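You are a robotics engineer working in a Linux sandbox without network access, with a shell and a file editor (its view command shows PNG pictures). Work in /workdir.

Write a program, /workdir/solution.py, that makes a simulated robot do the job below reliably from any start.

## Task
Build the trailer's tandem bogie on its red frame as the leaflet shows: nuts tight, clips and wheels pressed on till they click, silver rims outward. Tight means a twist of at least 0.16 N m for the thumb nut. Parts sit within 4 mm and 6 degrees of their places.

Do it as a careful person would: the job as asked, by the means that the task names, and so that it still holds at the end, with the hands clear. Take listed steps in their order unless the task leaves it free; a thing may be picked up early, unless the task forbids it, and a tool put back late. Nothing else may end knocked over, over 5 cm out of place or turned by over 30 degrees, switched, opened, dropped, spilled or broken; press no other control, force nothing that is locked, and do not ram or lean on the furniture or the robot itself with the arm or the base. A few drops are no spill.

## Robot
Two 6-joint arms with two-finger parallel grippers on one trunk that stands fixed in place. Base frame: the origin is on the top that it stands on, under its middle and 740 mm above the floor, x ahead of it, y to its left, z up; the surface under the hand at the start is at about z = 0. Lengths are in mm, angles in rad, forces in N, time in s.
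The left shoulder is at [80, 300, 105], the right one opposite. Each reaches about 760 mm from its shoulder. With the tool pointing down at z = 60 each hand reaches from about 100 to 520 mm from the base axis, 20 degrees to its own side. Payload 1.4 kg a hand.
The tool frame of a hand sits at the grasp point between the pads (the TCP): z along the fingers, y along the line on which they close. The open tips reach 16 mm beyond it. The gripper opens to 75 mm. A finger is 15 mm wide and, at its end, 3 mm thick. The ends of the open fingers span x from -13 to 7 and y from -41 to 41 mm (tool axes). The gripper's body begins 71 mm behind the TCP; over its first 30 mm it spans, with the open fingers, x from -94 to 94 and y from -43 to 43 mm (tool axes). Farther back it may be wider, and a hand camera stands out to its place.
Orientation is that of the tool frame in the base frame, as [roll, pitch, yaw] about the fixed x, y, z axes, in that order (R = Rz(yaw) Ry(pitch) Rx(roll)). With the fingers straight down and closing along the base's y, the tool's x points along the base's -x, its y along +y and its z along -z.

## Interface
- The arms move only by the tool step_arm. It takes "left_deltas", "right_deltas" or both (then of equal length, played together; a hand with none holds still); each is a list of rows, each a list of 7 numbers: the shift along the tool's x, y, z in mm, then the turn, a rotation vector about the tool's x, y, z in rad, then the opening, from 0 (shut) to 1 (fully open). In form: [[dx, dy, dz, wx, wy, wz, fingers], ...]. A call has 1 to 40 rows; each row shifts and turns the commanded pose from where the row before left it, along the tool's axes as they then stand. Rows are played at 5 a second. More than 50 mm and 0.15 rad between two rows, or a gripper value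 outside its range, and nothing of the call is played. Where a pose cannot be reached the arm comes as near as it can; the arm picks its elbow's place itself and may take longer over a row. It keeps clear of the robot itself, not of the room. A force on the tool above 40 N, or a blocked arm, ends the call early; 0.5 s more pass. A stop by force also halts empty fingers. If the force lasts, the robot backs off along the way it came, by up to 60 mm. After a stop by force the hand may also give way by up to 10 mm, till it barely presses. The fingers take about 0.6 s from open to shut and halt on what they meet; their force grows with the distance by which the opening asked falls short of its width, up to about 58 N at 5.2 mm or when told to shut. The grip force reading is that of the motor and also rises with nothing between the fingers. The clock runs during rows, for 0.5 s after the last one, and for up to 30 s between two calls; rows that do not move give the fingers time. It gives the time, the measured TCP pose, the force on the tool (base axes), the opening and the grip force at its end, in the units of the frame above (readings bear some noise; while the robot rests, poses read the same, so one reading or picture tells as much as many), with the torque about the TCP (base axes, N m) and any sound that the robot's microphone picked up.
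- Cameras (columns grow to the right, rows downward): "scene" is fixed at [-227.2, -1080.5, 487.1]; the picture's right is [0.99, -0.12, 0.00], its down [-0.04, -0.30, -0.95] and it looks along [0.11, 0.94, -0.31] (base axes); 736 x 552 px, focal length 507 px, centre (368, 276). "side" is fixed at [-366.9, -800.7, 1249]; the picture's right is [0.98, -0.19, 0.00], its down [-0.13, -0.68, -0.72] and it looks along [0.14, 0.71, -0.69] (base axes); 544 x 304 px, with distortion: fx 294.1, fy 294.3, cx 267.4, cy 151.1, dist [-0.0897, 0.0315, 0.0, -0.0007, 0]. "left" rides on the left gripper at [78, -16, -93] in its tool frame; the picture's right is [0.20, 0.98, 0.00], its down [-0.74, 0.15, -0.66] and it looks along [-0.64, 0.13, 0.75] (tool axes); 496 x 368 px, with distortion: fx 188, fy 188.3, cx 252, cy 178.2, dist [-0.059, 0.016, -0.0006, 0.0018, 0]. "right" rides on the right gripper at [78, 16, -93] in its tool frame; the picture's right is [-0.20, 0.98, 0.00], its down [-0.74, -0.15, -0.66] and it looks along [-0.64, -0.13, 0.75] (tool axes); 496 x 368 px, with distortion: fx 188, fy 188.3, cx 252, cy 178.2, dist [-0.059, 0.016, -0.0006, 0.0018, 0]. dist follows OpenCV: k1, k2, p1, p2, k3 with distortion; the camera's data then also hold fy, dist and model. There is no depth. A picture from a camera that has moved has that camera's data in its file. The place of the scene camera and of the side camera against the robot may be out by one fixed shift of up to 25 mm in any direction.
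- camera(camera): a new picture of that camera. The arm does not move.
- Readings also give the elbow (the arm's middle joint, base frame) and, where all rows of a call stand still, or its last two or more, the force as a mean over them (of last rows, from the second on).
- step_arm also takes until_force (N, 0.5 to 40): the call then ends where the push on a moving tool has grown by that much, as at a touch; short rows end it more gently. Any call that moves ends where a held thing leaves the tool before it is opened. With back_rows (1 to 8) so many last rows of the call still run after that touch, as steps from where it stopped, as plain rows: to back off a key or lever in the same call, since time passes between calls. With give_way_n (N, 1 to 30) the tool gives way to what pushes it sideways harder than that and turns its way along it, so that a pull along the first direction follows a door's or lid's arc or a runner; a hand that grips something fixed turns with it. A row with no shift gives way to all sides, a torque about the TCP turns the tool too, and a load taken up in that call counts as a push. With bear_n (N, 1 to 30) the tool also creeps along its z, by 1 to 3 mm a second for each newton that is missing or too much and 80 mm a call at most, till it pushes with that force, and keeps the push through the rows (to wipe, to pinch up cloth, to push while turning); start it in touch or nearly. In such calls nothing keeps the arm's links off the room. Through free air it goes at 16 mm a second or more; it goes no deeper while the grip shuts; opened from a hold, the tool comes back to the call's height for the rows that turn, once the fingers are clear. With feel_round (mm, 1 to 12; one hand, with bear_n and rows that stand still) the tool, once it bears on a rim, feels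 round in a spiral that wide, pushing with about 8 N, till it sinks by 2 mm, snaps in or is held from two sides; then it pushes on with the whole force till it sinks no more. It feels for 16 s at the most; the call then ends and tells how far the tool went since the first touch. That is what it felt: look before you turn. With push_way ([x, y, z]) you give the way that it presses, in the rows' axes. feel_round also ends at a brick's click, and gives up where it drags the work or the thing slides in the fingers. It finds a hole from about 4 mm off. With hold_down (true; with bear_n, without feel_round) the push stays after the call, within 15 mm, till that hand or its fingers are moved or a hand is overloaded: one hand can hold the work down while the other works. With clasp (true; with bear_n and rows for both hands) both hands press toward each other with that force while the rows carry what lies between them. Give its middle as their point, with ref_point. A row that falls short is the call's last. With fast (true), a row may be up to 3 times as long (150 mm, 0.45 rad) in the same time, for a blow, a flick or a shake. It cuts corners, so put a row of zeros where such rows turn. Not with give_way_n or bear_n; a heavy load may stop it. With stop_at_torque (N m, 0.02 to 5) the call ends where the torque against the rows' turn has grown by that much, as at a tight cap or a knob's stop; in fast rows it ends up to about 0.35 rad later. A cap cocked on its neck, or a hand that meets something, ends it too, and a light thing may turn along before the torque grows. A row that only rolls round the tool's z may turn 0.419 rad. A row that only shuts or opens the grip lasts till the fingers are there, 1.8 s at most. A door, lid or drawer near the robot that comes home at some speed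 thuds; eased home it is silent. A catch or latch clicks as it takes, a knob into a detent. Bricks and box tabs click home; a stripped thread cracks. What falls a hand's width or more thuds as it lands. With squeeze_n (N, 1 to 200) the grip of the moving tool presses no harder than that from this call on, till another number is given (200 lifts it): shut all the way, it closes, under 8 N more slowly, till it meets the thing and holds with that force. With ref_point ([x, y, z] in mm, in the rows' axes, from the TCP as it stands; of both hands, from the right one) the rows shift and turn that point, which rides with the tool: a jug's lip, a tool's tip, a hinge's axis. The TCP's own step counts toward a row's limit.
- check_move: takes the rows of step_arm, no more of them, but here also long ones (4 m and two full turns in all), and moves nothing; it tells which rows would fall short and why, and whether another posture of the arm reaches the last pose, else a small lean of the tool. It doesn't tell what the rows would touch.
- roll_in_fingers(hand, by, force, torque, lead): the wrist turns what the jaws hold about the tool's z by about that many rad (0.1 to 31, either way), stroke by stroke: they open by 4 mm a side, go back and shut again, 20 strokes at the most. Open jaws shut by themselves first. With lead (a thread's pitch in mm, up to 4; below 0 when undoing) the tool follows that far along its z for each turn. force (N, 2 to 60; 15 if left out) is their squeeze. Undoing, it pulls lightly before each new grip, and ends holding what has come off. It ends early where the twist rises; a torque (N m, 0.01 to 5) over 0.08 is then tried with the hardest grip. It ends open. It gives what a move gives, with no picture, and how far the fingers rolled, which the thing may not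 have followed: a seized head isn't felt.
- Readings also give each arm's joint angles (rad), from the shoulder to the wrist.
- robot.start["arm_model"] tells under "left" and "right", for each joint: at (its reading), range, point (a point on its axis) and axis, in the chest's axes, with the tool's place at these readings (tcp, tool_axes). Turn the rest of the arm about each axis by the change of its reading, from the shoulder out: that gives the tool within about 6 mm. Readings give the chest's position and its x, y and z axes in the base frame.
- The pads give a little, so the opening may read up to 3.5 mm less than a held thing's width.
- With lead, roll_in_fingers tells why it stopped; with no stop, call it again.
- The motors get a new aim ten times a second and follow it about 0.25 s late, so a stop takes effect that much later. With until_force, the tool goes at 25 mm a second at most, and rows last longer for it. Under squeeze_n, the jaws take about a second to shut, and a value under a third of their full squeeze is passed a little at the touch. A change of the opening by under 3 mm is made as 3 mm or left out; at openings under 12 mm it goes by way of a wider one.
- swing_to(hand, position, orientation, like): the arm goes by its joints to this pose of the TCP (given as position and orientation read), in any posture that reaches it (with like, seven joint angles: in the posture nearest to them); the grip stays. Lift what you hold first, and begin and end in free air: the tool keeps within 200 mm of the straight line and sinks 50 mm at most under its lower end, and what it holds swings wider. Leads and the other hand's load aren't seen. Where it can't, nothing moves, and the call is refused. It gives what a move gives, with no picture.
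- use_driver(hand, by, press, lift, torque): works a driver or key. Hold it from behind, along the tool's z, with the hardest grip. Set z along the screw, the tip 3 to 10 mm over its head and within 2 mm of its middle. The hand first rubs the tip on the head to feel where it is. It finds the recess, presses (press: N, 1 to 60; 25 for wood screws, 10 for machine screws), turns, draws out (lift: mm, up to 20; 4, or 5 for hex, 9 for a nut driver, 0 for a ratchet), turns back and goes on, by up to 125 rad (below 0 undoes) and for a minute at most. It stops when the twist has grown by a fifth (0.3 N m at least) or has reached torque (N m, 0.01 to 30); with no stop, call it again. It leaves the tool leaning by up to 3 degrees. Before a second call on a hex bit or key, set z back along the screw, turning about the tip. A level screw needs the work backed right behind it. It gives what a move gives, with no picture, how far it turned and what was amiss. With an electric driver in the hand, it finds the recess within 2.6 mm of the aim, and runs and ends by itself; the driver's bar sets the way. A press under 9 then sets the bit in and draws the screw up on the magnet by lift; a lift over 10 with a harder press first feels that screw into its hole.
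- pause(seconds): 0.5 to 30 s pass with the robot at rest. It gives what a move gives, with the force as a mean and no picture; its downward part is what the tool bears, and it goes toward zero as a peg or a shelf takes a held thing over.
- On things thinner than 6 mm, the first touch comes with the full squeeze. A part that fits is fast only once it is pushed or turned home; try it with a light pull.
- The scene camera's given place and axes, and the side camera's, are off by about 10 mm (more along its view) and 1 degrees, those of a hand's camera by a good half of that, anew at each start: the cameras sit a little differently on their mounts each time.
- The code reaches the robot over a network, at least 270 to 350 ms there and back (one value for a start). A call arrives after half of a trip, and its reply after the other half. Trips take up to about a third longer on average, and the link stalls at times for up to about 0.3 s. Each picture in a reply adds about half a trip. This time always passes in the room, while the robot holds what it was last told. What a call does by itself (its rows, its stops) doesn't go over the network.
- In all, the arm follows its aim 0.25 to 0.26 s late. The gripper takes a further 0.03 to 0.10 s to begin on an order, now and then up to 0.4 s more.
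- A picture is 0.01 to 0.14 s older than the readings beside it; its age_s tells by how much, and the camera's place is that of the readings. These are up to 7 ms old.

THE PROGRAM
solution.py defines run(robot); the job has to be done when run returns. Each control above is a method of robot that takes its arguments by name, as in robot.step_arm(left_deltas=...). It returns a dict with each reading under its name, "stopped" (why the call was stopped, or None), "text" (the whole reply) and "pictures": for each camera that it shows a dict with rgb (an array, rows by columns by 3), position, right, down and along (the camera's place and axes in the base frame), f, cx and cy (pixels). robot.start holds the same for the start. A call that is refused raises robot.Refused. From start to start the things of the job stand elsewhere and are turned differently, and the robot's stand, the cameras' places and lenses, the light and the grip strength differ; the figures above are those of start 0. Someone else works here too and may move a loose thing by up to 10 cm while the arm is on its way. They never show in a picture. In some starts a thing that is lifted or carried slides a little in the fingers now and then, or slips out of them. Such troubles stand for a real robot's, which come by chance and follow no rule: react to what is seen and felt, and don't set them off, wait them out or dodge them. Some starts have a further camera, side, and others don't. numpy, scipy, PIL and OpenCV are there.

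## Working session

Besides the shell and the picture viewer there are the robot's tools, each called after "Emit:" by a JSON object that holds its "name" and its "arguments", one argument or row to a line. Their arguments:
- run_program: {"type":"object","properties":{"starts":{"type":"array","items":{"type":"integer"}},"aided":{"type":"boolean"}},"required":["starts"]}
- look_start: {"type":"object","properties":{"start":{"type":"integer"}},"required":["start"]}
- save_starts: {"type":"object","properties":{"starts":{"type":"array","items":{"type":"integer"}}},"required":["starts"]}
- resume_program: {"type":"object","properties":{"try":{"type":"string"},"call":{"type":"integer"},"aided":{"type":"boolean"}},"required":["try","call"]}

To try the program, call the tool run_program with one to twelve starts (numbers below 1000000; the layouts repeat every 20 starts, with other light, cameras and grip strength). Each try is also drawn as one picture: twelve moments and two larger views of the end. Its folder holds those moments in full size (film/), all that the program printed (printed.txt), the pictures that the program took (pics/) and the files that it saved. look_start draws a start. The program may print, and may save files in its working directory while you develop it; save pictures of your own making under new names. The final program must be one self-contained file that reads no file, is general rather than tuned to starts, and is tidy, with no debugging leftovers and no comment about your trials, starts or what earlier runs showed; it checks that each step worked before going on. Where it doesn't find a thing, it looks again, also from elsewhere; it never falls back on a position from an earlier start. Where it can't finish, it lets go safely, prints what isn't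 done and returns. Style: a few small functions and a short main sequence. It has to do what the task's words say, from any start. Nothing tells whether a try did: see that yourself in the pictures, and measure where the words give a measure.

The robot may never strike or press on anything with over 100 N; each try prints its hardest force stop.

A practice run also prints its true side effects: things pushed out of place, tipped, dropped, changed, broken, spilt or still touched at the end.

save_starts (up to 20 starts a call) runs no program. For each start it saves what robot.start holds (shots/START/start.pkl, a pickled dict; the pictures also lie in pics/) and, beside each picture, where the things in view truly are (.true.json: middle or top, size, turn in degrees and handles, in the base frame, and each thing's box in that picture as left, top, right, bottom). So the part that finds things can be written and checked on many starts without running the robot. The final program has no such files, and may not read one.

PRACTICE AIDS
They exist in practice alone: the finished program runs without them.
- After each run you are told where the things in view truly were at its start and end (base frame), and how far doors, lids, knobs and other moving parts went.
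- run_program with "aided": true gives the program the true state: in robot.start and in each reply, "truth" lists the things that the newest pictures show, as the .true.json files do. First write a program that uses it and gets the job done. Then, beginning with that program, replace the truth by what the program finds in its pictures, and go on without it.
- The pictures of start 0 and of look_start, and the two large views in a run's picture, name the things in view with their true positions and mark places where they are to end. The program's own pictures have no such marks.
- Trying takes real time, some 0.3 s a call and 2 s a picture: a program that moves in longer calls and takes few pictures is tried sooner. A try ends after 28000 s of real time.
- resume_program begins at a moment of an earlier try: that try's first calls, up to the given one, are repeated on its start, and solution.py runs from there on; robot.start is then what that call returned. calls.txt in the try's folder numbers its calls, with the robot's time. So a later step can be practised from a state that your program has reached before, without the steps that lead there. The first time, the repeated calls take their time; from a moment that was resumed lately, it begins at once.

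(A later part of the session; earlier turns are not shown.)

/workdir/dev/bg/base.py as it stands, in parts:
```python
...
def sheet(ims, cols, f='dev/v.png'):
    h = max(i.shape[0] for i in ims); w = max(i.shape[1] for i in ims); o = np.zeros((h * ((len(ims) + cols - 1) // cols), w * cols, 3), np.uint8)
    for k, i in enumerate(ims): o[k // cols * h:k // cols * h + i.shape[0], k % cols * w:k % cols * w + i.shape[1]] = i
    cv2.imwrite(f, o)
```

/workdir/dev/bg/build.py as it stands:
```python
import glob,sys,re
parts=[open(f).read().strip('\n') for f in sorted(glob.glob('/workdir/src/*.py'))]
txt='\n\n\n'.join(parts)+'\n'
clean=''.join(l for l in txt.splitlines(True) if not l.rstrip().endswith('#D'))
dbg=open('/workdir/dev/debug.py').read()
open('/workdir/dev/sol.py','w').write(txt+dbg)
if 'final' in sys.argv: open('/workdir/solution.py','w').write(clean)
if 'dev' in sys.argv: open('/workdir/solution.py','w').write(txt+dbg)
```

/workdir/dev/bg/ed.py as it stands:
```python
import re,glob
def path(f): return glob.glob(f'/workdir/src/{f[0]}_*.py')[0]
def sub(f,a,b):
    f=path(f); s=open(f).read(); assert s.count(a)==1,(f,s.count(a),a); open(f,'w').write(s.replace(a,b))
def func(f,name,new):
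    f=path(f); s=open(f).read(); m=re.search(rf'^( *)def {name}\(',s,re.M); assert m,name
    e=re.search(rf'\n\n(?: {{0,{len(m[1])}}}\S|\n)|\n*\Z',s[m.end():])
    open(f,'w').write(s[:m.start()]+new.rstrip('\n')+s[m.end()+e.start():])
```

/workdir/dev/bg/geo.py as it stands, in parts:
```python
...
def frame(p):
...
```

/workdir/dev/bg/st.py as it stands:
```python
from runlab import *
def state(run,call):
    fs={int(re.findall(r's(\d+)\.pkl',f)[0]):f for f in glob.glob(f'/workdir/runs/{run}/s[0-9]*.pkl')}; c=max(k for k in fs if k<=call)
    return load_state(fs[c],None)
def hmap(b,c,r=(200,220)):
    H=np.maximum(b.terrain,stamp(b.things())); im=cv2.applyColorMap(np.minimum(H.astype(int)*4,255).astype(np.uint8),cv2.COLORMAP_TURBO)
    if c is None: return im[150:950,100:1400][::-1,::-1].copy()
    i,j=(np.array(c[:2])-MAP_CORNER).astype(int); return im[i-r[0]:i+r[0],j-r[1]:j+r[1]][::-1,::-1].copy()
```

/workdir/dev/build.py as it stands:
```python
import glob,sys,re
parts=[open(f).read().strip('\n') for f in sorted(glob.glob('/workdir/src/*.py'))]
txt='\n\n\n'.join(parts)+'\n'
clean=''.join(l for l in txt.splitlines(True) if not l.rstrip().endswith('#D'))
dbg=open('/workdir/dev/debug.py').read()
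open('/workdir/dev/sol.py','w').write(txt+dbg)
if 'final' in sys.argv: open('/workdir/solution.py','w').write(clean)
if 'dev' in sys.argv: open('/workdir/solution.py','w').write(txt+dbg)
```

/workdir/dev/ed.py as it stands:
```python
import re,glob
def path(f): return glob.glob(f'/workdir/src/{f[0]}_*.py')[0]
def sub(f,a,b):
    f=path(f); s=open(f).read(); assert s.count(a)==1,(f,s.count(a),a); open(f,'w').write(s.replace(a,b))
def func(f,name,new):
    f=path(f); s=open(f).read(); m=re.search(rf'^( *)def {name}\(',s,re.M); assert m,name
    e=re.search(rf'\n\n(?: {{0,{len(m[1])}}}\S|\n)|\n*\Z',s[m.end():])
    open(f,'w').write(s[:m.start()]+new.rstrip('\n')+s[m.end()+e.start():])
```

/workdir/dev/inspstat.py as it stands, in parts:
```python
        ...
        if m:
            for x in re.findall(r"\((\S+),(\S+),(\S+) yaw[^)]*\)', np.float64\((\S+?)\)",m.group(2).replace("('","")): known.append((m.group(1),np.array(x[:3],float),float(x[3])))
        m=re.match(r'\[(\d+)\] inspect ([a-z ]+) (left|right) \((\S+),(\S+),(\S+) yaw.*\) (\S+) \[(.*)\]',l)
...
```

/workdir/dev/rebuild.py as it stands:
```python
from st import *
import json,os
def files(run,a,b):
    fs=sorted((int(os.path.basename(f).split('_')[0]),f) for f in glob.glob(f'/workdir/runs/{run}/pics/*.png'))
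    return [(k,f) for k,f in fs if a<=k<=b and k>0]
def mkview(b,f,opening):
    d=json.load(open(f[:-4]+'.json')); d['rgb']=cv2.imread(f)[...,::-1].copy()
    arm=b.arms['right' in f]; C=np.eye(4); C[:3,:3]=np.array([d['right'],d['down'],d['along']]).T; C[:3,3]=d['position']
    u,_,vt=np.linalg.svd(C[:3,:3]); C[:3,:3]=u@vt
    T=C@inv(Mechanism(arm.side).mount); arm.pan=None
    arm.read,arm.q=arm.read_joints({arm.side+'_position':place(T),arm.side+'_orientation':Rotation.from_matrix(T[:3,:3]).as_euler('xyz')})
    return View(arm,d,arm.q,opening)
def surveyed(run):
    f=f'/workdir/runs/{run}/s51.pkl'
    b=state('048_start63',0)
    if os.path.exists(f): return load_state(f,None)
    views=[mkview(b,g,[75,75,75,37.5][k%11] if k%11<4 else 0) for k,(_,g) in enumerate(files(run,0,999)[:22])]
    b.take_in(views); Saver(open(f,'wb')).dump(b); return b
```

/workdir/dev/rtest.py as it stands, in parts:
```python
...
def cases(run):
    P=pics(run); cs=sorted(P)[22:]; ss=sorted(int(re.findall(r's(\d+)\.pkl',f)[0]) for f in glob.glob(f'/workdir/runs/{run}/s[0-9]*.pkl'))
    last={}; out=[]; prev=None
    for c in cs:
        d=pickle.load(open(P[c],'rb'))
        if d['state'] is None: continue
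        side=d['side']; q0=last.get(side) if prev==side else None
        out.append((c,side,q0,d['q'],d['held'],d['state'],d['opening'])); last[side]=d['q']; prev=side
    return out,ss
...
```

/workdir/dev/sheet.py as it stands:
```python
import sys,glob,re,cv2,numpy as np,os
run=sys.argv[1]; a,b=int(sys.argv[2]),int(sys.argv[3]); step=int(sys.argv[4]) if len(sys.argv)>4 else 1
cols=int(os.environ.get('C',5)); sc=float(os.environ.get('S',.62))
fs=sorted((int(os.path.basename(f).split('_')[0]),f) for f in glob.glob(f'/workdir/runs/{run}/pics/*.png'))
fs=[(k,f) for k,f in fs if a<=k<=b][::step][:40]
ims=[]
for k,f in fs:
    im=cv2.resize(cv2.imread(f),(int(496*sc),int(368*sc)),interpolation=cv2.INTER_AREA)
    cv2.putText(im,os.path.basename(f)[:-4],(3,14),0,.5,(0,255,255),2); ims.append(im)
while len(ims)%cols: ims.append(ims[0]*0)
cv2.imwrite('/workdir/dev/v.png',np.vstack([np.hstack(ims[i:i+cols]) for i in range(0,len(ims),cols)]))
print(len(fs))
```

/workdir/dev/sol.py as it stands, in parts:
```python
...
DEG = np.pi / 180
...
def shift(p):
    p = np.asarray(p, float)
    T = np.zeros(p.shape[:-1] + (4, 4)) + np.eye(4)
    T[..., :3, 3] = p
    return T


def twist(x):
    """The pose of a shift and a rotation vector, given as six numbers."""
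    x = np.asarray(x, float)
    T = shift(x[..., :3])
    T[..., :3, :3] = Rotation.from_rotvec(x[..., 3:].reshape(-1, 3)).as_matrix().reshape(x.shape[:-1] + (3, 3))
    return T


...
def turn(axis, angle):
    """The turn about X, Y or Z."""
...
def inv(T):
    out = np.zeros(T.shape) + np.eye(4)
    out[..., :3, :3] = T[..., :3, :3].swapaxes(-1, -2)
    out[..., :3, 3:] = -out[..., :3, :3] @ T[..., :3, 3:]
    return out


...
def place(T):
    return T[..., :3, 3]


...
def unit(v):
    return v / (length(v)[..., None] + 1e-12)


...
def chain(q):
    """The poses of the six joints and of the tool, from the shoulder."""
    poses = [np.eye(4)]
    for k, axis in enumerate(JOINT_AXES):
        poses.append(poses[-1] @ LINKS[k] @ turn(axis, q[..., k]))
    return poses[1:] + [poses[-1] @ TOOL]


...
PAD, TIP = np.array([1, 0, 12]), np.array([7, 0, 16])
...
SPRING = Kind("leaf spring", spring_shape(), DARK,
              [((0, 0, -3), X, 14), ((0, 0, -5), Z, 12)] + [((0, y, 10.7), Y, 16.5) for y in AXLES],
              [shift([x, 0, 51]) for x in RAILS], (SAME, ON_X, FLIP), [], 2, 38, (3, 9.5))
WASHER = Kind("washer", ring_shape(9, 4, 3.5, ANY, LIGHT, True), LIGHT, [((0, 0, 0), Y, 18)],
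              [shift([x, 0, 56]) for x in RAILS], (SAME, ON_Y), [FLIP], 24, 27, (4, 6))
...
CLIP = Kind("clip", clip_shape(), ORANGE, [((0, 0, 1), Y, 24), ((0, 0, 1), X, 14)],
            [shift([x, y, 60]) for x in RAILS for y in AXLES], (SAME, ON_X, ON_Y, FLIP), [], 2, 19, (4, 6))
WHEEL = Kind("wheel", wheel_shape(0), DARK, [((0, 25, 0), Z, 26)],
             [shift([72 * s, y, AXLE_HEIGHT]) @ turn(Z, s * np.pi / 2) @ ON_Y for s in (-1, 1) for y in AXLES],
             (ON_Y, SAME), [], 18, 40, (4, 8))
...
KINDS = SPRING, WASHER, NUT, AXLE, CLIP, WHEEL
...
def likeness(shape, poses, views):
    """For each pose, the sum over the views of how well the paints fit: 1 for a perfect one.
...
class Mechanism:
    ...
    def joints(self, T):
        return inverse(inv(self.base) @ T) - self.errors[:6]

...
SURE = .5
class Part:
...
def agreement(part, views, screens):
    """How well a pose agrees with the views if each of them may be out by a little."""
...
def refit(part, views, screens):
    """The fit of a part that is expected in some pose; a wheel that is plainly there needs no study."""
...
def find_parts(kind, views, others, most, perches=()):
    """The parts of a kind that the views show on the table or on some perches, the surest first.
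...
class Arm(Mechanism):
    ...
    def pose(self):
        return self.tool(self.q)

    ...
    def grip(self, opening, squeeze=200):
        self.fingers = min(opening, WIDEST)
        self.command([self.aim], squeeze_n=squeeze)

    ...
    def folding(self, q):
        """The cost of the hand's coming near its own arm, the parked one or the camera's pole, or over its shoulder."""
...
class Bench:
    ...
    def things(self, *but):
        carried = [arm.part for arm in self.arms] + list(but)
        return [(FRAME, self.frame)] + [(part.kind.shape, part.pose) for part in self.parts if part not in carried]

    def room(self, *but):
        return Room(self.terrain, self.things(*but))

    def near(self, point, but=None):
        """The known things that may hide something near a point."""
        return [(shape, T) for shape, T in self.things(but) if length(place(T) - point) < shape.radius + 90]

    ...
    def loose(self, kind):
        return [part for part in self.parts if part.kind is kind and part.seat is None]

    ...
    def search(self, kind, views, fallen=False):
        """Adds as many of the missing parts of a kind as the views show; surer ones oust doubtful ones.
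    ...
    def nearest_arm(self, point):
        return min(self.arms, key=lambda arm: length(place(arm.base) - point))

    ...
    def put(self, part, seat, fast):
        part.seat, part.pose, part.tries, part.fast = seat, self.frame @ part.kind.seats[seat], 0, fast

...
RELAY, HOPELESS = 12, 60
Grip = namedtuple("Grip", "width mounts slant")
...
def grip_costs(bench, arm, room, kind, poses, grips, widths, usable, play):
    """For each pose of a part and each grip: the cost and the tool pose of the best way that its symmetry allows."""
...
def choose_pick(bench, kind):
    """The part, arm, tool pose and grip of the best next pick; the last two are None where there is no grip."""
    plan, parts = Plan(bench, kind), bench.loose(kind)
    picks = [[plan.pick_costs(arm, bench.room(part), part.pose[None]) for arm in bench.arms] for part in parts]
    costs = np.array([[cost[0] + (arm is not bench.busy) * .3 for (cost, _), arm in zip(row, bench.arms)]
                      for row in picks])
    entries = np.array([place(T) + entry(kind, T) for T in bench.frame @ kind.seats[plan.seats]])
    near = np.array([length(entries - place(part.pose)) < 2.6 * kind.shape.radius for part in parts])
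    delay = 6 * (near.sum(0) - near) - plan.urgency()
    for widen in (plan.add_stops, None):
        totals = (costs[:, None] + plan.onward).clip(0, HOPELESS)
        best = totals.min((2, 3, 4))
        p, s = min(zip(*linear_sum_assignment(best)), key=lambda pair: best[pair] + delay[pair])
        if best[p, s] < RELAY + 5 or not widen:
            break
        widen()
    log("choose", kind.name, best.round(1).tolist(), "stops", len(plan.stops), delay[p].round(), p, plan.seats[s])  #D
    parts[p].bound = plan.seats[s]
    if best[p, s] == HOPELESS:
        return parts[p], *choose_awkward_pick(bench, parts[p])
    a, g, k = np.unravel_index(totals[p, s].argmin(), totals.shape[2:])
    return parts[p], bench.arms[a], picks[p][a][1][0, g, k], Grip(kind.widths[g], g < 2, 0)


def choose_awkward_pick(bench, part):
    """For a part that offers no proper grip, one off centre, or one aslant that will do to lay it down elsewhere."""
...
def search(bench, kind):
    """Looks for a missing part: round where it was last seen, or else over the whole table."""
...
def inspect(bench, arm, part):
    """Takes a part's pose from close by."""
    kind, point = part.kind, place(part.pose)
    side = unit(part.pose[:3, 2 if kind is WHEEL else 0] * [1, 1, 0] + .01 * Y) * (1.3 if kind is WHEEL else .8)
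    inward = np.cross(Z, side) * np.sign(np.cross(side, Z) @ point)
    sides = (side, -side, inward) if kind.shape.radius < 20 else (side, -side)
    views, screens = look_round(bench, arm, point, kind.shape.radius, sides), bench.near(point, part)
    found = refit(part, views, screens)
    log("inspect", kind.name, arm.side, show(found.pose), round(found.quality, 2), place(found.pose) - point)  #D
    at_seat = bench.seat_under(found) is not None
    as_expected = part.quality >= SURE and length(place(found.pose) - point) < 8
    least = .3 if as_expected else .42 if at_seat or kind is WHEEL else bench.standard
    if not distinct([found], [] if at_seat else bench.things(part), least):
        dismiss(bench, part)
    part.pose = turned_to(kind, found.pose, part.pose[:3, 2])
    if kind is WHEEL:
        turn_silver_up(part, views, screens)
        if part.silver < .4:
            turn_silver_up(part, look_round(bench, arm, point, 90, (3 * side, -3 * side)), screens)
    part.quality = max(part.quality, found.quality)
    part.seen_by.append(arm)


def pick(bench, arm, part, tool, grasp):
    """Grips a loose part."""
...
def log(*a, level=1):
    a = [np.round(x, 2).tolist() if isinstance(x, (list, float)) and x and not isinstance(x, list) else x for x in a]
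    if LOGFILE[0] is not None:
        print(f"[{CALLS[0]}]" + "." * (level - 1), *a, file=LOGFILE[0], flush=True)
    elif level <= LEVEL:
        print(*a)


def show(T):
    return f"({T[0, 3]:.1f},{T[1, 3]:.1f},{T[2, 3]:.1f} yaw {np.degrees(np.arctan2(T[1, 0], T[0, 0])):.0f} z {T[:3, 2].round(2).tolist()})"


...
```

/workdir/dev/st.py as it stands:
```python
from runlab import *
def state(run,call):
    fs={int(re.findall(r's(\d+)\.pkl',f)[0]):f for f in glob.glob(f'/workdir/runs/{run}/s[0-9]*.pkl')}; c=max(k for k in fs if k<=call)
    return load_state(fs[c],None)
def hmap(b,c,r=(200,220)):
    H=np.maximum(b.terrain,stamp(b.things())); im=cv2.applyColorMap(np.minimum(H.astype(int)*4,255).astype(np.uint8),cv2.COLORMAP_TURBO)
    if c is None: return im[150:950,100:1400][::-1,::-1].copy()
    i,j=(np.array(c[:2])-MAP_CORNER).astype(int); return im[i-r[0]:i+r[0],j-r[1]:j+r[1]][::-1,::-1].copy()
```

View /workdir/dev/v.png

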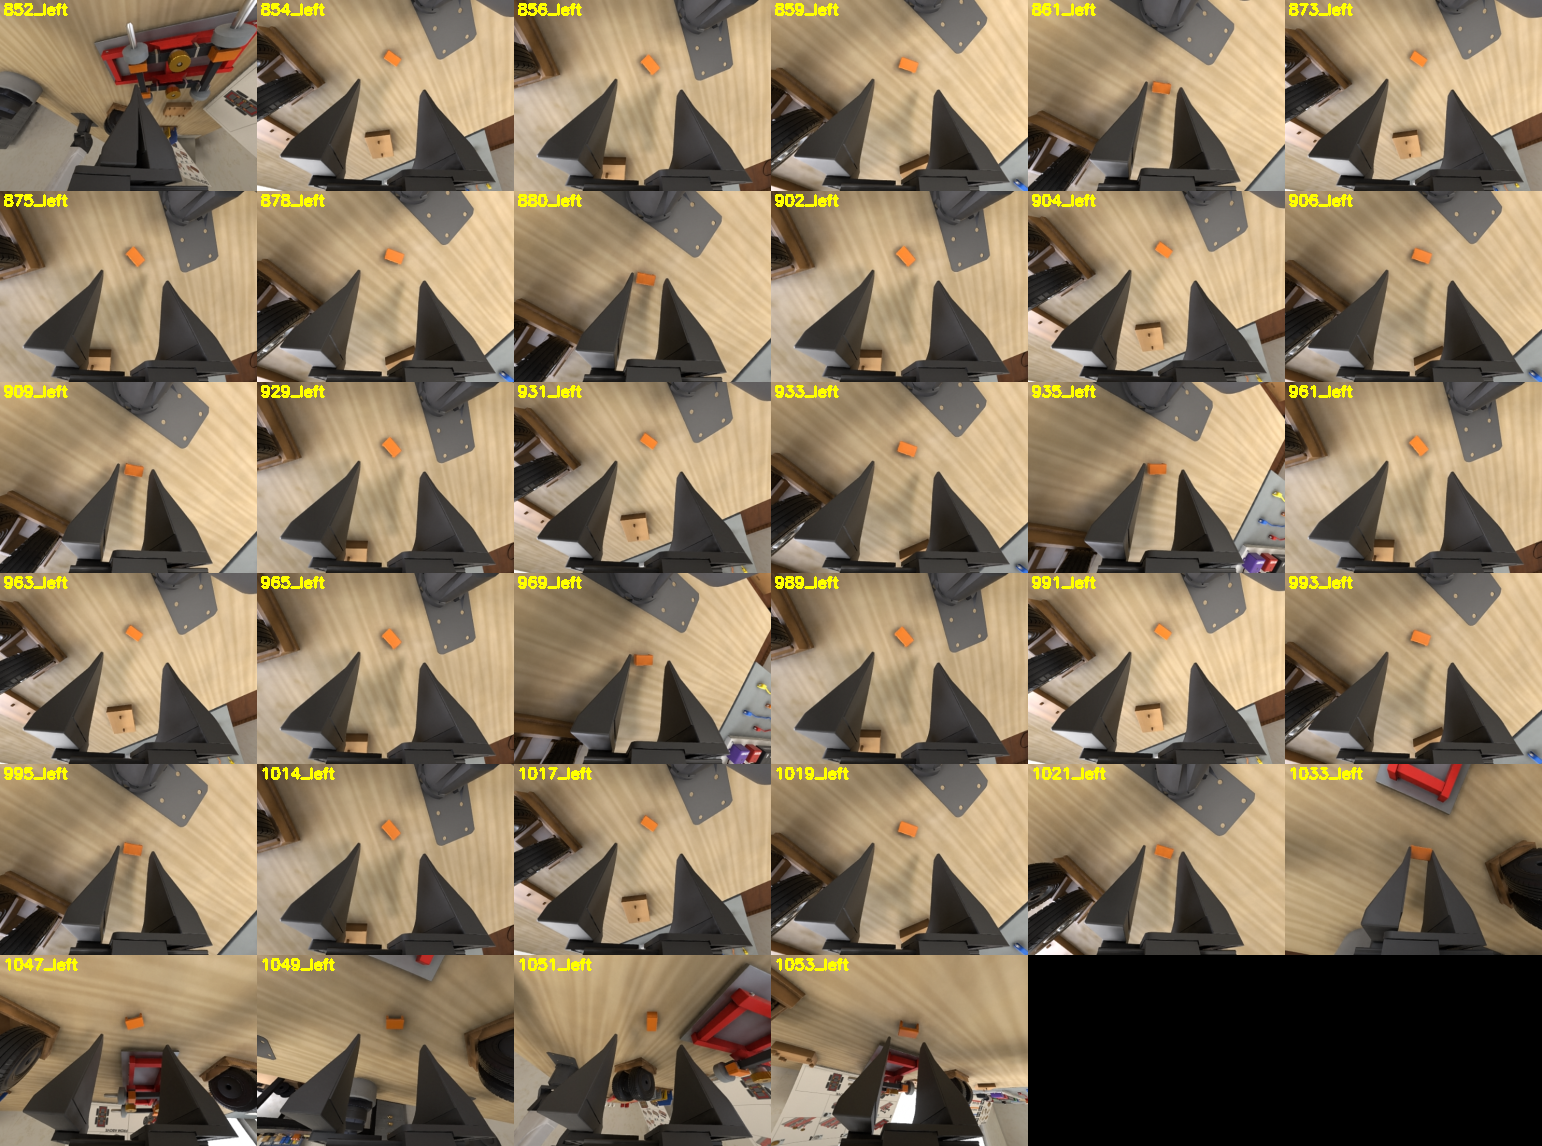

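```bash
cd /workdir/dev; awk -F'[][]' '$2>=850 && $2<=965' ../runs/048_start65/log.txt | grep "choose\|hover\|TEXT\|gripped\|TROUBLE\|resync" | cut -c1-260 | head -40
```

```text
[858] TEXT heard: snap
[860] choose clip [[41.5]] stops 720 [0.] 0 0
[863] resync [ 0.4 -0.3  0.2] 7.91
[869] choose clip [[43.0]] stops 720 [0.] 0 0
[872] hover clip 0.8 [0.5 0.3 0.2] [-0.1 -0.1 -0.4] (146.8,352.9,14.5 yaw -156 z [-0.46, -0.2, -0.87])
[874] TEXT left hand out of reach, approached as far as the arm can: row 1 (row 1: the arm would meet the robot's body; short by 4.0 mm and 0.017 rad)
[875] resync [-0.1  0.4  0.1] 20.82
[875] TROUBLE the arm fell short
[877] choose clip [[50.5]] stops 720 [0.] 0 0
[884] choose clip [[50.8]] stops 720 [0.] 0 0
[887] hover clip 0.89 [-0.9  0.9  0.1] [-0.1  0.   0.4] (148.2,352.0,16.6 yaw -158 z [-0.46, -0.19, -0.87])
[890] TEXT left hand out of reach, approached as far as the arm can: row 1 (row 1: the arm would meet the robot's body; short by 7.0 mm and 0.017 rad)
[891] resync [ 0.2 -0.3  0.2] 21.0
[891] TROUBLE the arm fell short
[893] choose clip [[59.4]] stops 720 [0.] 0 0
[900] choose clip [[58.8]] stops 720 [0.] 0 0
[902] hover clip 0.88 [-0.4  0.8  0.2] [-0.1 -0.   0.5] (147.8,352.3,16.3 yaw -157 z [-0.46, -0.19, -0.87])
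[905] TEXT left hand out of reach, approached as far as the arm can: row 1 (row 1: the arm would meet the robot's body; short by 7.0 mm and 0.0 rad)
[906] resync [ 0.  -0.   0.1] 20.94
[906] TROUBLE the arm fell short
[908] choose clip [[60.0]] stops 720 [0.] 0 0
[914] choose clip [[60.0]] stops 720 [0.] 0 0
[916] hover clip 0.82 [-0.3  0.7  0.2] [ 0.1  0.  -0. ] (148.5,349.9,19.9 yaw -158 z [-0.54, 0.06, -0.84])
[918] TEXT left hand out of reach, approached as far as the arm can: row 1 (row 1: the arm would meet the robot's body; short by 4.0 mm and 0.0 rad)
[919] resync [ 0.1 -0.3  0.2] 18.93
[919] TROUBLE the arm fell short
[921] choose clip [[60.0]] stops 720 [0.] 0 0
[928] choose clip [[60.0]] stops 720 [0.] 0 0
[931] hover clip 0.79 [-0.8  0.9  0. ] [0.1 0.  0. ] (149.1,349.1,21.0 yaw -158 z [-0.54, 0.06, -0.84])
[933] TEXT left hand out of reach, approached as far as the arm can: row 1 (row 1: the arm would meet the robot's body; short by 6.0 mm and 0.0 rad)
[934] resync [-0.1 -0.   0.2] 18.51
[934] TROUBLE the arm fell short
[936] choose clip [[60.0]] stops 720 [0.] 0 0
[943] choose clip [[60.0]] stops 720 [0.] 0 0
[945] hover clip 0.83 [ 0.3 -0.4 -0. ] [ 0.  -0.   0.4] (146.1,355.6,19.6 yaw -158 z [-0.35, -0.42, -0.84])
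[956] gripped 2.2 23.8 [-1.9  0.   1.4]
```

```bash
cd /workdir/dev; cat > /tmp/t.py <<'EOF'
from rebuild import *
b=state('048_start65',875); b.shunned=[]
part=b.loose(CLIP)[0]; kind=CLIP; print(show(part.pose)); room=b.room(part)
for arm in b.arms:
  for slant,aside in [(0,0),(0,-4),(0,4)]+[(s,0) for s in (-45,-30,-15,15,30,45)]:
    grips, widths = kind.grips @ shift(PAD) @ turn(X, slant*DEG) @ shift(aside * X - PAD), kind.widths + 5 * bool(slant)
    for play in (5,12):
        cost, tools = grip_costs(b, arm, room, kind, part.pose[None], grips, widths, kind.usable, play)
        if np.isfinite(cost.min()):
            print(arm.side,slant,aside,play,[(g,round(cost[0,g].min(),1),round(float(arm.folding(arm.joints(tools[0,g,cost[0,g].argmin()]))),1),round(tools[0,g,cost[0,g].argmin()][2,3])) for g in range(4) if np.isfinite(cost[0,g].min())])
arm=b.arms[0]
for T in [twist([0,0,0,0,0,0])]:
  for yaw,z,p in ((-156,(-.46,-.2,-.87),(146.8,352.9,14.5)),(-158,(-.54,.06,-.84),(148.5,349.9,19.9)),(-158,(-.35,-.42,-.84),(146.1,355.6,19.6))):
    z=unit(np.array(z)); x=np.array([np.cos(yaw*DEG),np.sin(yaw*DEG),0]); x[2]=-(x@z)/z[2]; x=unit(x)
    T=shift(p); T[:3,:3]=np.array([x,np.cross(z,x),z]).T
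    q=arm.joints(T); poses=[arm.base@t for t in chain(q+arm.errors[:6])]
    print((q/DEG).round(),arm.folding(q).round(1),'cam',place(T@arm.mount).round(),'outward',place(inv(poses[0])@poses[4])[0].round())
EOF
OMP_NUM_THREADS=1 PYTHONPATH=.:$PYTHONPATH python /tmp/t.py 2>&1 | sed 's/np.float64//g' | cut -c1-200
```

```text
(142.2,349.5,4.6 yaw 23 z [0.0, -0.0, 1.0])
left 0 0 5 [(0, (19.7), 18.8, 16), (1, (19.7), 18.8, 16), (2, (222.3), 221.5, 16), (3, (222.3), 221.5, 16)]
left 0 0 12 [(0, (19.7), 18.8, 16), (1, (19.7), 18.8, 16), (2, (222.3), 221.5, 16), (3, (222.3), 221.5, 16)]
left 0 -4 5 [(0, (14.4), 13.2, 14), (1, (14.4), 13.2, 14), (2, (219.2), 218.2, 14), (3, (219.2), 218.2, 14)]
left 0 -4 12 [(0, (14.4), 13.2, 14), (1, (14.4), 13.2, 14), (2, (219.2), 218.2, 14), (3, (219.2), 218.2, 14)]
left 0 4 5 [(0, (26.1), 25.3, 18), (1, (26.1), 25.3, 18), (2, (223.6), 222.8, 18), (3, (223.6), 222.8, 18)]
left 0 4 12 [(0, (26.1), 25.3, 18), (1, (26.1), 25.3, 18), (2, (223.6), 222.8, 18), (3, (223.6), 222.8, 18)]
left -45 0 12 [(2, (142.7), 119.0, 23), (3, (142.7), 119.0, 23)]
left -30 0 12 [(0, (55.5), 37.3, 23), (1, (55.5), 37.3, 23), (2, (167.3), 157.1, 21), (3, (167.3), 157.1, 21)]
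left -15 0 5 [(0, (24.1), 20.5, 19), (1, (24.1), 20.5, 19), (2, (206.7), 203.5, 18), (3, (206.7), 203.5, 18)]
left -15 0 12 [(0, (24.1), 20.5, 19), (1, (24.1), 20.5, 19), (2, (206.7), 203.5, 18), (3, (206.7), 203.5, 18)]
left 15 0 5 [(0, (21.6), 18.1, 19), (1, (21.6), 18.1, 19), (2, (221.0), 212.9, 19), (3, (221.0), 212.9, 19)]
left 15 0 12 [(0, (21.6), 18.1, 19), (1, (21.6), 18.1, 19), (2, (221.0), 212.9, 19), (3, (221.0), 212.9, 19)]
left 30 0 12 [(0, (23.4), 13.4, 23), (1, (23.4), 13.4, 23), (2, (184.9), 174.9, 23), (3, (184.9), 174.9, 23)]
left 45 0 12 [(2, (157.2), 129.5, 24), (3, (157.2), 129.5, 24)]
[ 26.  10. 134.  63.  -1.   7.] 20.6 cam [134. 327. 129.] outward 221.0
[ 13.  10. 134.  64. -10.  -2.] 24.6 cam [139. 303. 128.] outward 220.0
[ 37.  12. 132.  65.   7.  18.] 18.7 cam [124. 352. 136.] outward 226.0
```

```bash
cd /workdir/dev
python - <<'EOF'
import glob,re,collections
D=collections.defaultdict(list)
for f in glob.glob('/workdir/runs/04[5-8]_start*/log.txt'):
    k=None
    for l in open(f):
        m=re.search(r'\] hover (\D+) ',l)
        if m: k=m[1]
        m=re.search(r'\] gripped (\S+) (\S+)',l)
        if m: D[k].append(float(m[2]))
for k,v in D.items():
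    print(k,sorted(collections.Counter(round(x*2)/2 for x in v).items()))
EOF
grep -h "TROUBLE" ../runs/04[78]_start*/log.txt | sed 's/^\[[0-9]*\] //; s/row [0-9]* ([a-z ]*)//; s/[0-9]* N.*//' | sort | uniq -c | sort -rn | cut -c1-120
```

```text
leaf spring [(11.5, 2), (12.0, 1), (13.0, 44), (13.5, 23), (16.0, 12), (16.5, 4)]
washer [(15.5, 15), (16.0, 20), (16.5, 20), (17.0, 10)]
thumb nut [(22.0, 7), (22.5, 14), (23.0, 12), (23.5, 15), (24.0, 17)]
axle [(9.0, 21), (9.5, 60), (12.5, 1), (13.0, 1)]
clip [(13.0, 16), (13.5, 8), (23.0, 162), (23.5, 23), (24.0, 4)]
wheel [(25.5, 111), (26.0, 12)]
     10 TROUBLE the arm fell short
      8 TROUBLE the frame may have moved
      8 TROUBLE the fingers met something
      8 TROUBLE stopped in : the held thing left the tool; the commanded pose is now the measured one
      4 TROUBLE the wheel isn't fast
      4 TROUBLE the axle doesn't go on
      3 TROUBLE the hand is held up
      3 TROUBLE the clip isn't fast
      3 TROUBLE the axle isn't where it was
      3 TROUBLE the axle has moved
      3 TROUBLE no room to put the wheel on
      3 TROUBLE no room for the hand
      2 TROUBLE the wheel isn't where it was
      2 TROUBLE the leaf spring isn't where it was
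      2 TROUBLE the grip on the axle is wrong
      2 TROUBLE the clip isn't where it was
      2 TROUBLE stopped in : the force on the tool passed its limit at 
      1 TROUBLE the washer isn't where it was
      1 TROUBLE the washer has moved
      1 TROUBLE the leaf spring has moved
      1 TROUBLE a pose is out of reach
```

```bash
cd /workdir/dev; cat > /tmp/t.py <<'EOF'
from rebuild import *
run='049_start106'
b=surveyed(run)
for k,p in enumerate(b.loose(SPRING)): b.put(p,k,False); p.checked=True
b.parts=[p for p in b.parts if p.kind is not WASHER]
for a,z in ((820,826),(844,849),(886,889)):
  vs=[mkview(b,f,75) for k,f in files(run,a,z)]
  for s in (0,1):
    T=b.frame@WASHER.seats[s]
    f=refit(Part(WASHER,T),vs,b.near(place(T))); print(a,s,show(f.pose),round(f.quality,2),round(agreement(f,vs,b.near(place(T))),2))
for a,z in ((569,574),(593,599),(622,628),(896,901),(330,335),(263,268)):
  vs=[mkview(b,f,75) for k,f in files(run,a,z)]
  print(a,[(show(p.pose),round(p.quality,2),round(agreement(p,vs,[]),2),round(likeness(WASHER.shape,p.pose[None],vs)[0]/3,2)) for p in find_parts(WASHER,vs,b.things(),2)])
EOF
OMP_NUM_THREADS=1 PYTHONPATH=.:$PYTHONPATH python /tmp/t.py 2>&1 | sed 's/np.float64//g' | cut -c1-260; grep -h "inspect" ../runs/04[5-8]_start*/log.txt | python -c "
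import sys,re,collections
D=collections.defaultdict(list)
for l in sys.stdin:
    m=re.search(r'inspect (\D+) (left|right) .*\) (\S+) ',l); D[m[1]].append(float(m[3]))
for k,v in D.items(): print(k,len(v),sorted(v)[:22])"
```

```text
820 0 (260.1,-111.1,55.6 yaw 115 z [0.0, -0.0, 1.0]) 0.7 0.68
820 1 (226.9,-51.5,50.8 yaw -60 z [-0.86, -0.51, -0.0]) 0.47 0.49
844 0 (260.3,-112.8,56.2 yaw 116 z [0.9, 0.43, -0.0]) 0.59 0.61
844 1 (227.5,-52.9,51.5 yaw -67 z [-0.92, -0.39, -0.0]) 0.46 0.47
886 0 (258.6,-115.4,56.0 yaw -168 z [-0.2, 0.98, 0.03]) 0.13 0.05
886 1 (223.2,-66.6,51.0 yaw -180 z [-0.0, 1.0, -0.0]) 0.1 0.04
569 [('(581.7,-257.0,6.2 yaw 81 z [0.87, -0.14, 0.47])', (0.45), (0.44), (0.42)), ('(576.4,-224.5,5.2 yaw -92 z [-1.0, 0.04, -0.0])', (0.44), (0.46), (0.49))]
593 [('(496.5,-260.8,18.0 yaw 23 z [0.39, -0.92, 0.0])', (0.43), (0.36), (0.28)), ('(593.6,-261.8,7.4 yaw -30 z [-0.5, -0.86, 0.12])', (0.4), (0.4), (0.47))]
622 [('(607.5,-256.2,5.6 yaw -25 z [-0.42, -0.91, -0.0])', (0.47), (0.52), (0.59)), ('(600.5,-143.0,6.2 yaw -162 z [-0.31, 0.95, 0.0])', (0.41), (0.41), (0.43))]
896 [('(709.2,126.7,3.7 yaw -56 z [-0.0, 0.0, 1.0])', (0.47), (0.31), (0.24)), ('(582.4,164.5,6.8 yaw -131 z [-0.76, 0.65, 0.0])', (0.44), (0.45), (0.44))]
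330 [('(688.6,248.0,4.9 yaw -174 z [-0.0, -0.0, 1.0])', (0.74), (0.81), (0.69)), ('(579.5,157.4,1.8 yaw 118 z [0.0, 0.0, 1.0])', (0.37), (0.26), (0.26))]
263 [('(443.8,5.2,5.6 yaw -171 z [-0.01, -0.01, 1.0])', (0.75), (0.87), (0.8)), ('(573.9,85.9,4.8 yaw -97 z [-0.99, 0.12, 0.0])', (0.36), (0.42), (0.46))]
leaf spring 98 [0.27, 0.33, 0.34, 0.51, 0.54, 0.59, 0.64, 0.64, 0.66, 0.66, 0.66, 0.67, 0.68, 0.68, 0.68, 0.68, 0.69, 0.69, 0.69, 0.69, 0.69, 0.7]
washer 80 [0.07, 0.07, 0.2, 0.3, 0.33, 0.34, 0.4, 0.43, 0.52, 0.52, 0.56, 0.57, 0.64, 0.65, 0.66, 0.66, 0.66, 0.68, 0.68, 0.69, 0.69, 0.7]
thumb nut 68 [0.48, 0.55, 0.62, 0.65, 0.66, 0.66, 0.67, 0.68, 0.68, 0.68, 0.69, 0.71, 0.72, 0.72, 0.72, 0.72, 0.73, 0.73, 0.73, 0.74, 0.74, 0.74]
axle 91 [0.19, 0.2, 0.22, 0.23, 0.38, 0.5, 0.54, 0.59, 0.61, 0.62, 0.62, 0.63, 0.63, 0.64, 0.65, 0.65, 0.66, 0.66, 0.66, 0.66, 0.66, 0.66]
clip 233 [0.03, 0.05, 0.05, 0.37, 0.4, 0.46, 0.46, 0.49, 0.49, 0.53, 0.54, 0.55, 0.55, 0.56, 0.57, 0.58, 0.58, 0.59, 0.6, 0.6, 0.6, 0.6]
wheel 142 [0.29, 0.29, 0.3, 0.31, 0.31, 0.31, 0.32, 0.34, 0.36, 0.38, 0.39, 0.45, 0.46, 0.47, 0.47, 0.47, 0.47, 0.47, 0.48, 0.48, 0.48, 0.48]
```

```bash
cd /workdir/runs; for f in 04[0-8]_start*/log.txt; do grep -v "^\[[0-9]*\]\.\|TEXT\|checkpoint\|resync\|wake" $f | grep -A3 "inspect washer .*) 0.\(2\|3\|4\|5[0-4]\)[0-9]* " | cut -c1-125 | sed "s|^|${f:0:12} |"; done | grep -v choose | head -70
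```

```text
041_start22/ [211] inspect washer left (319.4,320.4,5.5 yaw 31 z [0.52, -0.85, 0.0]) 0.54 [-2.  -0.6  4.7]
041_start22/ [213] hover washer 0.16 [ 0.4  0.1 -0. ] [ 0.1 -0.   0.1] (359.5,178.4,17.6 yaw 81 z [0.06, 0.42, -0.91])
041_start22/ [213] TROUBLE the washer has moved
041_start22/ --
041_start22/ [299] inspect washer right (232.1,-90.2,50.8 yaw 128 z [0.51, 0.4, 0.76]) 0.41 [ 2.4  1.9 -5.7]
041_start22/ [299] TROUBLE the washer isn't where it was
041_start22/ [308] searched washer [('(591.4,-297.8,9.3 yaw 158 z [0.36, 0.91, -0.21])', np.float64(0.46))]
041_start22/ --
041_start22/ [343] inspect washer right (500.7,-151.2,9.9 yaw 91 z [0.97, 0.01, 0.22]) 0.37 [-3.  -0.7  1. ]
041_start22/ [343] TROUBLE the washer isn't where it was
041_start22/ [354] searched washer [('(503.1,-134.6,13.5 yaw -87 z [-1.0, -0.05, 0.0])', np.float64(0.36))]
041_start22/ --
041_start22/ [372] inspect washer right (504.3,-139.8,8.0 yaw 99 z [0.68, 0.11, 0.73]) 0.33 [ 4.   8.4 -2.5]
041_start22/ [372] TROUBLE the washer isn't where it was
041_start22/ [383] searched washer [('(503.0,-134.9,14.6 yaw -89 z [-1.0, -0.01, 0.05])', np.float64(0.35))]
041_start22/ [389] inspect washer right (504.9,-141.2,5.6 yaw 91 z [0.65, 0.01, 0.76]) 0.35 [ 1.9 -6.2 -9. ]
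041_start22/ [389] TROUBLE the washer isn't where it was
041_start22/ [400] searched washer []
041_start22/ [400] TROUBLE no washer is to be seen
041_start22/ --
041_start22/ [456] inspect washer left (336.2,44.2,18.6 yaw 107 z [0.89, 0.28, 0.36]) 0.43 [-0.6  3.7  2.1]
041_start22/ [458] hover washer 0.0 [-0.1  0.3 -0. ] [-0.   0.   0.4] (340.3,47.8,29.3 yaw -173 z [-0.26, -0.29, -0.92])
041_start22/ [458] TROUBLE the washer has moved
041_start22/ --
041_start22/ [465] inspect washer left (336.0,44.4,18.0 yaw 106 z [0.9, 0.27, 0.34]) 0.45 [-0.1  0.3 -0.6]
041_start22/ [467] hover washer 0.0 [-0.6 -0.  -0.1] [-0.   0.1 -0.7] (340.0,50.1,27.9 yaw 177 z [-0.25, -0.47, -0.84])
041_start22/ [474] gripped -1.4 0.0 [ 0.2  0.  -0.3]
041_start22/ --
041_start22/ [481] inspect washer left (330.7,40.8,0.6 yaw 82 z [0.0, 0.0, 1.0]) 0.26 [ -5.3  -3.6 -17.4]
041_start22/ [481] TROUBLE the washer isn't where it was
041_start22/ [490] searched washer [('(335.5,10.9,16.0 yaw 6 z [0.0, -0.0, 1.0])', np.float64(0.38))]
041_start22/ --
041_start22/ [495] inspect washer right (332.8,10.8,23.0 yaw 134 z [0.5, 0.48, 0.73]) 0.32 [-2.7 -0.1  7. ]
041_start22/ [495] TROUBLE the washer isn't where it was
041_start22/ [498] route 27 31.0
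041_start22/ [506] searched washer [('(321.2,5.8,19.4 yaw -139 z [-0.0, -0.0, 1.0])', np.float64(0.38))]
041_start22/ --
041_start22/ [511] inspect washer right (320.8,6.0,24.0 yaw -103 z [-0.54, 0.12, 0.84]) 0.34 [-0.4  0.2  4.6]
041_start22/ [511] TROUBLE the washer isn't where it was
041_start22/ [514] route 41 32.0
041_start22/ [523] searched washer [('(276.1,-122.5,13.5 yaw -19 z [-0.33, -0.94, -0.0])', np.float64(0.38))]
041_start22/ --
041_start22/ [528] inspect washer left (274.7,-114.0,6.3 yaw 92 z [1.0, 0.03, 0.0]) 0.21 [-1.4  8.5 -7.2]
041_start22/ [528] TROUBLE the washer isn't where it was
041_start22/ [529] route 32 48.0
041_start22/ [538] searched washer [('(374.9,-86.1,4.2 yaw -6 z [0.0, -0.0, 1.0])', np.float64(0.53))]
041_start22/ --
041_start22/ [543] inspect washer right (369.4,-96.3,6.1 yaw 10 z [0.0, 0.0, 1.0]) 0.4 [ -5.5 -10.2   1.9]
041_start22/ [543] TROUBLE the washer isn't where it was
041_start34/ [160] inspect washer right (567.8,-59.4,7.1 yaw -84 z [-0.96, -0.09, -0.25]) 0.4 [ 3.2  1.2 -9.1]
041_start34/ [160] TROUBLE the washer isn't where it was
041_start34/ [170] searched washer [('(549.2,181.8,9.3 yaw 84 z [0.99, -0.1, 0.07])', np.float64(0.49))]
041_start34/ --
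041_start34/ [175] inspect washer left (552.3,166.8,9.7 yaw 52 z [0.78, -0.62, 0.0]) 0.4 [  3.2 -15.1   0.4]
041_start34/ [175] TROUBLE the washer isn't where it was
041_start34/ [187] searched washer [('(613.1,-74.6,18.3 yaw -34 z [-0.56, -0.83, 0.08])', np.float64(0.44))]
041_start34/ --
041_start34/ [192] inspect washer right (611.2,-64.7,5.5 yaw 96 z [0.52, 0.06, 0.85]) 0.3 [ -1.9   9.9 -12.8]
041_start34/ [192] TROUBLE the washer isn't where it was
041_start34/ [205] searched washer []
041_start34/ [205] TROUBLE no washer is to be seen
041_start34/ --
041_start34/ [259] inspect washer left (422.6,167.7,6.8 yaw 96 z [0.48, 0.05, 0.87]) 0.48 [ 3.7  0.1 -1.5]
041_start34/ [262] hover washer 0.51 [-0.6  0.2 -0.2] [ 0.   0.  -0.1] (423.4,167.8,18.9 yaw -174 z [0.02, 0.0, -1.0])
041_start34/ [271] TROUBLE the fingers met something
041_start34/ --
041_start34/ [293] inspect washer left (422.2,167.8,7.7 yaw 82 z [0.47, -0.06, 0.88]) 0.54 [ 0.4 -0.5 -0.2]
041_start34/ [295] hover washer 0.48 [ 0.6 -0.3  0. ] [-0.1  0.1  0.7] (421.2,169.8,20.2 yaw 160 z [0.16, -0.19, -0.97])
041_start34/ [304] TROUBLE the fingers met something
041_start34/ --
```

```bash
cd /workdir/dev; cat > /tmp/e.py <<'EOF'
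from ed import *
sub('j','''    least = .3 if as_expected else .42 if at_seat or kind is WHEEL else bench.standard
''','''    least = SURE if kind is WASHER else .3 if as_expected else .42 if at_seat or kind is WHEEL else bench.standard
''')
sub('i','''    parts[p].bound = plan.seats[s]
    if best[p, s] == HOPELESS:
        return parts[p], *choose_awkward_pick(bench, parts[p])
    a, g, k = np.unravel_index(totals[p, s].argmin(), totals.shape[2:])
    return parts[p], bench.arms[a], picks[p][a][1][0, g, k], Grip(kind.widths[g], g < 2, 0)
''','''    part, (a, g, k) = parts[p], np.unravel_index(totals[p, s].argmin(), totals.shape[2:])
    part.bound, cost = plan.seats[s], costs[p, a, g, k] if best[p, s] < HOPELESS else np.inf
    options = [(cost - 4, bench.arms[a], picks[p][a][1][0, g, k], Grip(kind.widths[g], g < 2, 0))]
    cost, *pick = min(options + (awkward_picks(bench, part) if cost > 15 else []), key=lambda option: option[0])
    log("picking", round(options[0][0] + 4, 1), round(cost, 1), cost != options[0][0], pick[2])  #D
    return part, *(pick if cost < HOPELESS else (bench.nearest_arm(place(part.pose)), None, None))
''')
func('i','choose_awkward_pick','''def awkward_picks(bench, part):
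    """Costs, arms, tool poses and grips for a part that offers no proper grip.

    They are a little off the usual ones, or aslant, which will do to lay the part down elsewhere."""
    kind, room, options = part.kind, bench.room(part), []
    offsets = [(T, 0) for s in (-1, 1) for T in (shift(4 * s * X), turn(Y, 3 * s * DEG))]
    offsets += [(turn(X, slant), slant) for slant in np.array([-45, -30, -15, 15, 30, 45]) * DEG]
    for arm, (offset, slant) in itertools.product(bench.arms, offsets):
        grips, widths = kind.grips @ shift(PAD) @ offset @ shift(-PAD), kind.widths + 5 * bool(slant)
        cost, tools = grip_costs(bench, arm, room, kind, part.pose[None], grips, widths, kind.usable, 5)
        _, g, k = np.unravel_index(cost.argmin(), cost.shape)
        grasp = Grip(widths[g], g < 2 and not slant, slant)
        options.append((cost[0, g, k] + 5 * abs(slant) + g // 2 * 2, arm, tools[0, g, k], grasp))
    return options
''')
EOF
PYTHONPATH=.:$PYTHONPATH python /tmp/e.py; python build.py; cat > /tmp/t.py <<'EOF'
from rebuild import *
run='049_start106'
b=surveyed(run)
for k,p in enumerate(b.loose(SPRING)): b.put(p,k,False); p.checked=True
w=b.loose(WASHER); b.put(w[0],0,False); w[0].checked=True
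p=w[1]; b.busy=b.arms[0]; arm=b.arms[0]
for pos in ((688.5,248,4),(694,248,4),(700,248,4),(706,248,4),(712,248,4)):
    p.pose=shift(pos); choose_pick(b,WASHER)
for f in sorted(glob.glob('/workdir/runs/04[78]_start*/log.txt')):
    run=f.split('/')[-2]; seen=set()
    for l in open(f):
        m=re.match(r'\[(\d+)\] choose (\D+) (\[\[.*\]\]) stops (\d+)',l)
        if m and int(m[4])>0 and min(map(min,eval(m[3])))>20:
            c=max(int(re.findall(r's(\d+)\.pkl',g)[0]) for g in glob.glob(f'/workdir/runs/{run}/s[0-9]*.pkl') if int(re.findall(r's(\d+)\.pkl',g)[0])<=int(m[1]))
            if c in seen: continue
            seen.add(c); b=state(run,c); kind=next(k for k in KINDS if k.name==m[2])
            if b.loose(kind) and not (b.busy and b.busy.part):
                print(run,c,kind.name,end=' ')
                try: choose_pick(b,kind)
                except Trouble as t: print(t)
EOF
OMP_NUM_THREADS=1 PYTHONPATH=.:$PYTHONPATH timeout 570 python /tmp/t.py 2>&1 | sed 's/np.float64//g; s/choose.*stops//' | paste - - | cut -c1-170
```

```text
 0 [0.] 0 1	picking 5.7 1.7 False Grip(width=(18.0), mounts=np.True_, slant=0)
 0 [0.] 0 1	picking 8.3 4.3 False Grip(width=(18.0), mounts=np.True_, slant=0)
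 190 [0.] 0 1	picking inf 4.9 True Grip(width=(18.0), mounts=True, slant=0)
 190 [0.] 0 1	picking inf 8.2 True Grip(width=(18.0), mounts=True, slant=0)
 190 [0.] 0 1	picking inf inf False Grip(width=(18.0), mounts=np.True_, slant=0)
047_start59 1574 clip  720 [0.] 0 0	picking 4.1 0.1 False Grip(width=(14.0), mounts=np.False_, slant=0)
047_start67 209 washer  190 [0.] 0 0	picking 9.4 5.4 False Grip(width=(18.0), mounts=np.True_, slant=0)
047_start67 803 clip  720 [0.] 0 0	picking 12.7 8.7 False Grip(width=(14.0), mounts=np.False_, slant=0)
047_start69 92 leaf spring  408 [0.] 0 0	picking inf 15.5 True Grip(width=(17.0), mounts=np.False_, slant=(-0.2617993877991494))
047_start71 181 leaf spring  430 [0.] 0 1	picking 0.0 -4.0 False Grip(width=(12.0), mounts=np.False_, slant=0)
047_start71 1033 axle  107 [0.] 0 0	picking inf 3.2 True Grip(width=(15.0), mounts=False, slant=(0.2617993877991494))
047_start71 1306 clip  720 [0. 0.] 0 3	picking 0.3 -3.7 False Grip(width=(14.0), mounts=np.False_, slant=0)
047_start71 1384 clip  720 [0.] 0 0	picking 10.4 6.4 False Grip(width=(14.0), mounts=np.False_, slant=0)
047_start72 748 clip  720 [0. 0.] 0 2	picking 0.3 -3.7 False Grip(width=(14.0), mounts=np.False_, slant=0)
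047_start72 843 clip  720 [0.] 0 0	picking 9.4 5.4 False Grip(width=(14.0), mounts=np.False_, slant=0)
047_start73 755 clip  720 [0.] 0 2	picking 1.1 -2.9 False Grip(width=(14.0), mounts=np.False_, slant=0)
047_start76 796 clip  720 [0.] 0 0	picking 16.4 10.0 True Grip(width=(24.0), mounts=True, slant=0)
047_start77 1325 clip  720 [0.] 0 0	picking 7.4 3.4 False Grip(width=(24.0), mounts=np.True_, slant=0)
048_start63 897 axle  142 [0.] 0 1	picking 25.3 4.2 True Grip(width=(15.0), mounts=False, slant=(0.2617993877991494))
048_start63 1165 clip  720 [0.] 0 2	picking inf 4.2 True Grip(width=(29.0), mounts=False, slant=(0.2617993877991494))
048_start65 93 leaf spring  252 [0.] 0 0	picking 4.6 0.6 False Grip(width=(16.5), mounts=np.False_, slant=0)
048_start65 860 clip  720 [0.] 0 0	picking 20.0 12.7 True Grip(width=(24.0), mounts=True, slant=0)
048_start65 877 clip  720 [0.] 0 0	picking 29.0 21.6 True Grip(width=(24.0), mounts=True, slant=0)
048_start65 893 clip  720 [0.] 0 0	picking 37.9 30.4 True Grip(width=(24.0), mounts=True, slant=0)
048_start65 908 clip  720 [0.] 0 0	picking inf 31.4 True Grip(width=(29.0), mounts=False, slant=(0.2617993877991494))
048_start65 921 clip  720 [0.] 0 0	picking inf 46.5 True Grip(width=(29.0), mounts=False, slant=(-0.2617993877991494))
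048_start65 936 clip  720 [0.] 0 0	picking inf 47.1 True Grip(width=(29.0), mounts=False, slant=(0.2617993877991494))
048_start70 751 axle  69 [0.] 0 0	picking inf 3.2 True Grip(width=(15.0), mounts=False, slant=(-0.2617993877991494))
048_start70 1097 clip  720 [0.] 0 0	picking inf 6.2 True Grip(width=(24.0), mounts=True, slant=0)
048_start75 403 thumb nut  190 [0.] 0 0	picking 4.5 0.5 False Grip(width=(25.0), mounts=np.True_, slant=0)
048_start75 960 clip  720 [0.] 0 0	picking 1.4 -2.6 False Grip(width=(14.0), mounts=np.False_, slant=0)
048_start79 596 axle  118 [0.] 0 0	picking inf 5.6 True Grip(width=(15.0), mounts=False, slant=(-0.2617993877991494))
048_start79 869 clip  720 [0.] 0 0	picking 10.7 6.7 False Grip(width=(14.0), mounts=np.False_, slant=0)
048_start82 900 clip  0 [0.] 0 0	picking 5.7 1.7 False Grip(width=(24.0), mounts=np.True_, slant=0)
048_start82 1161 wheel  190 [0.] 0 0	picking 1.7 -2.3 False Grip(width=(26.0), mounts=np.True_, slant=0)
048_start82 1215 wheel  190 [0.] 0 0	picking 0.1 -3.9 False Grip(width=(26.0), mounts=np.True_, slant=0)
048_start88 204 leaf spring  362 [0.] 0 1	picking 0.4 -3.6 False Grip(width=(16.5), mounts=np.False_, slant=0)
048_start88 1033 clip  720 [0.] 0 2	picking 2.8 -1.2 False Grip(width=(14.0), mounts=np.False_, slant=0)
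048_start91 170 leaf spring  405 [0.] 0 1	picking 0.0 -4.0 False Grip(width=(12.0), mounts=np.False_, slant=0)
048_start91 185 leaf spring  405 [0.] 0 1	picking 0.0 -4.0 False Grip(width=(12.0), mounts=np.False_, slant=0)
048_start91 198 leaf spring  405 [0.] 0 1	picking 0.0 -4.0 False Grip(width=(12.0), mounts=np.False_, slant=0)
048_start91 225 leaf spring  391 [0.] 0 1	picking 4.0 0.0 False Grip(width=(16.5), mounts=np.False_, slant=0)
048_start91 245 leaf spring  392 [0.] 0 1	picking 4.5 0.5 False Grip(width=(16.5), mounts=np.False_, slant=0)
048_start91 268 leaf spring  380 [0.] 0 1	picking 9.8 5.8 False Grip(width=(16.5), mounts=np.False_, slant=0)
048_start91 960 axle  120 [0.] 0 1	picking inf 3.2 True Grip(width=(15.0), mounts=False, slant=(0.2617993877991494))
048_start91 1136 clip  720 [0. 0.] 0 2	picking 1.7 -2.3 False Grip(width=(14.0), mounts=np.False_, slant=0)
048_start91 1226 clip  720 [0.] 0 3	picking 13.0 9.0 False Grip(width=(24.0), mounts=np.True_, slant=0)
048_start94 178 washer  190 [0.] 0 1	picking 4.7 0.7 False Grip(width=(18.0), mounts=np.True_, slant=0)
048_start97 878 clip  720 [0.] 0 2	picking 7.7 3.7 False Grip(width=(24.0), mounts=np.True_, slant=0)
```

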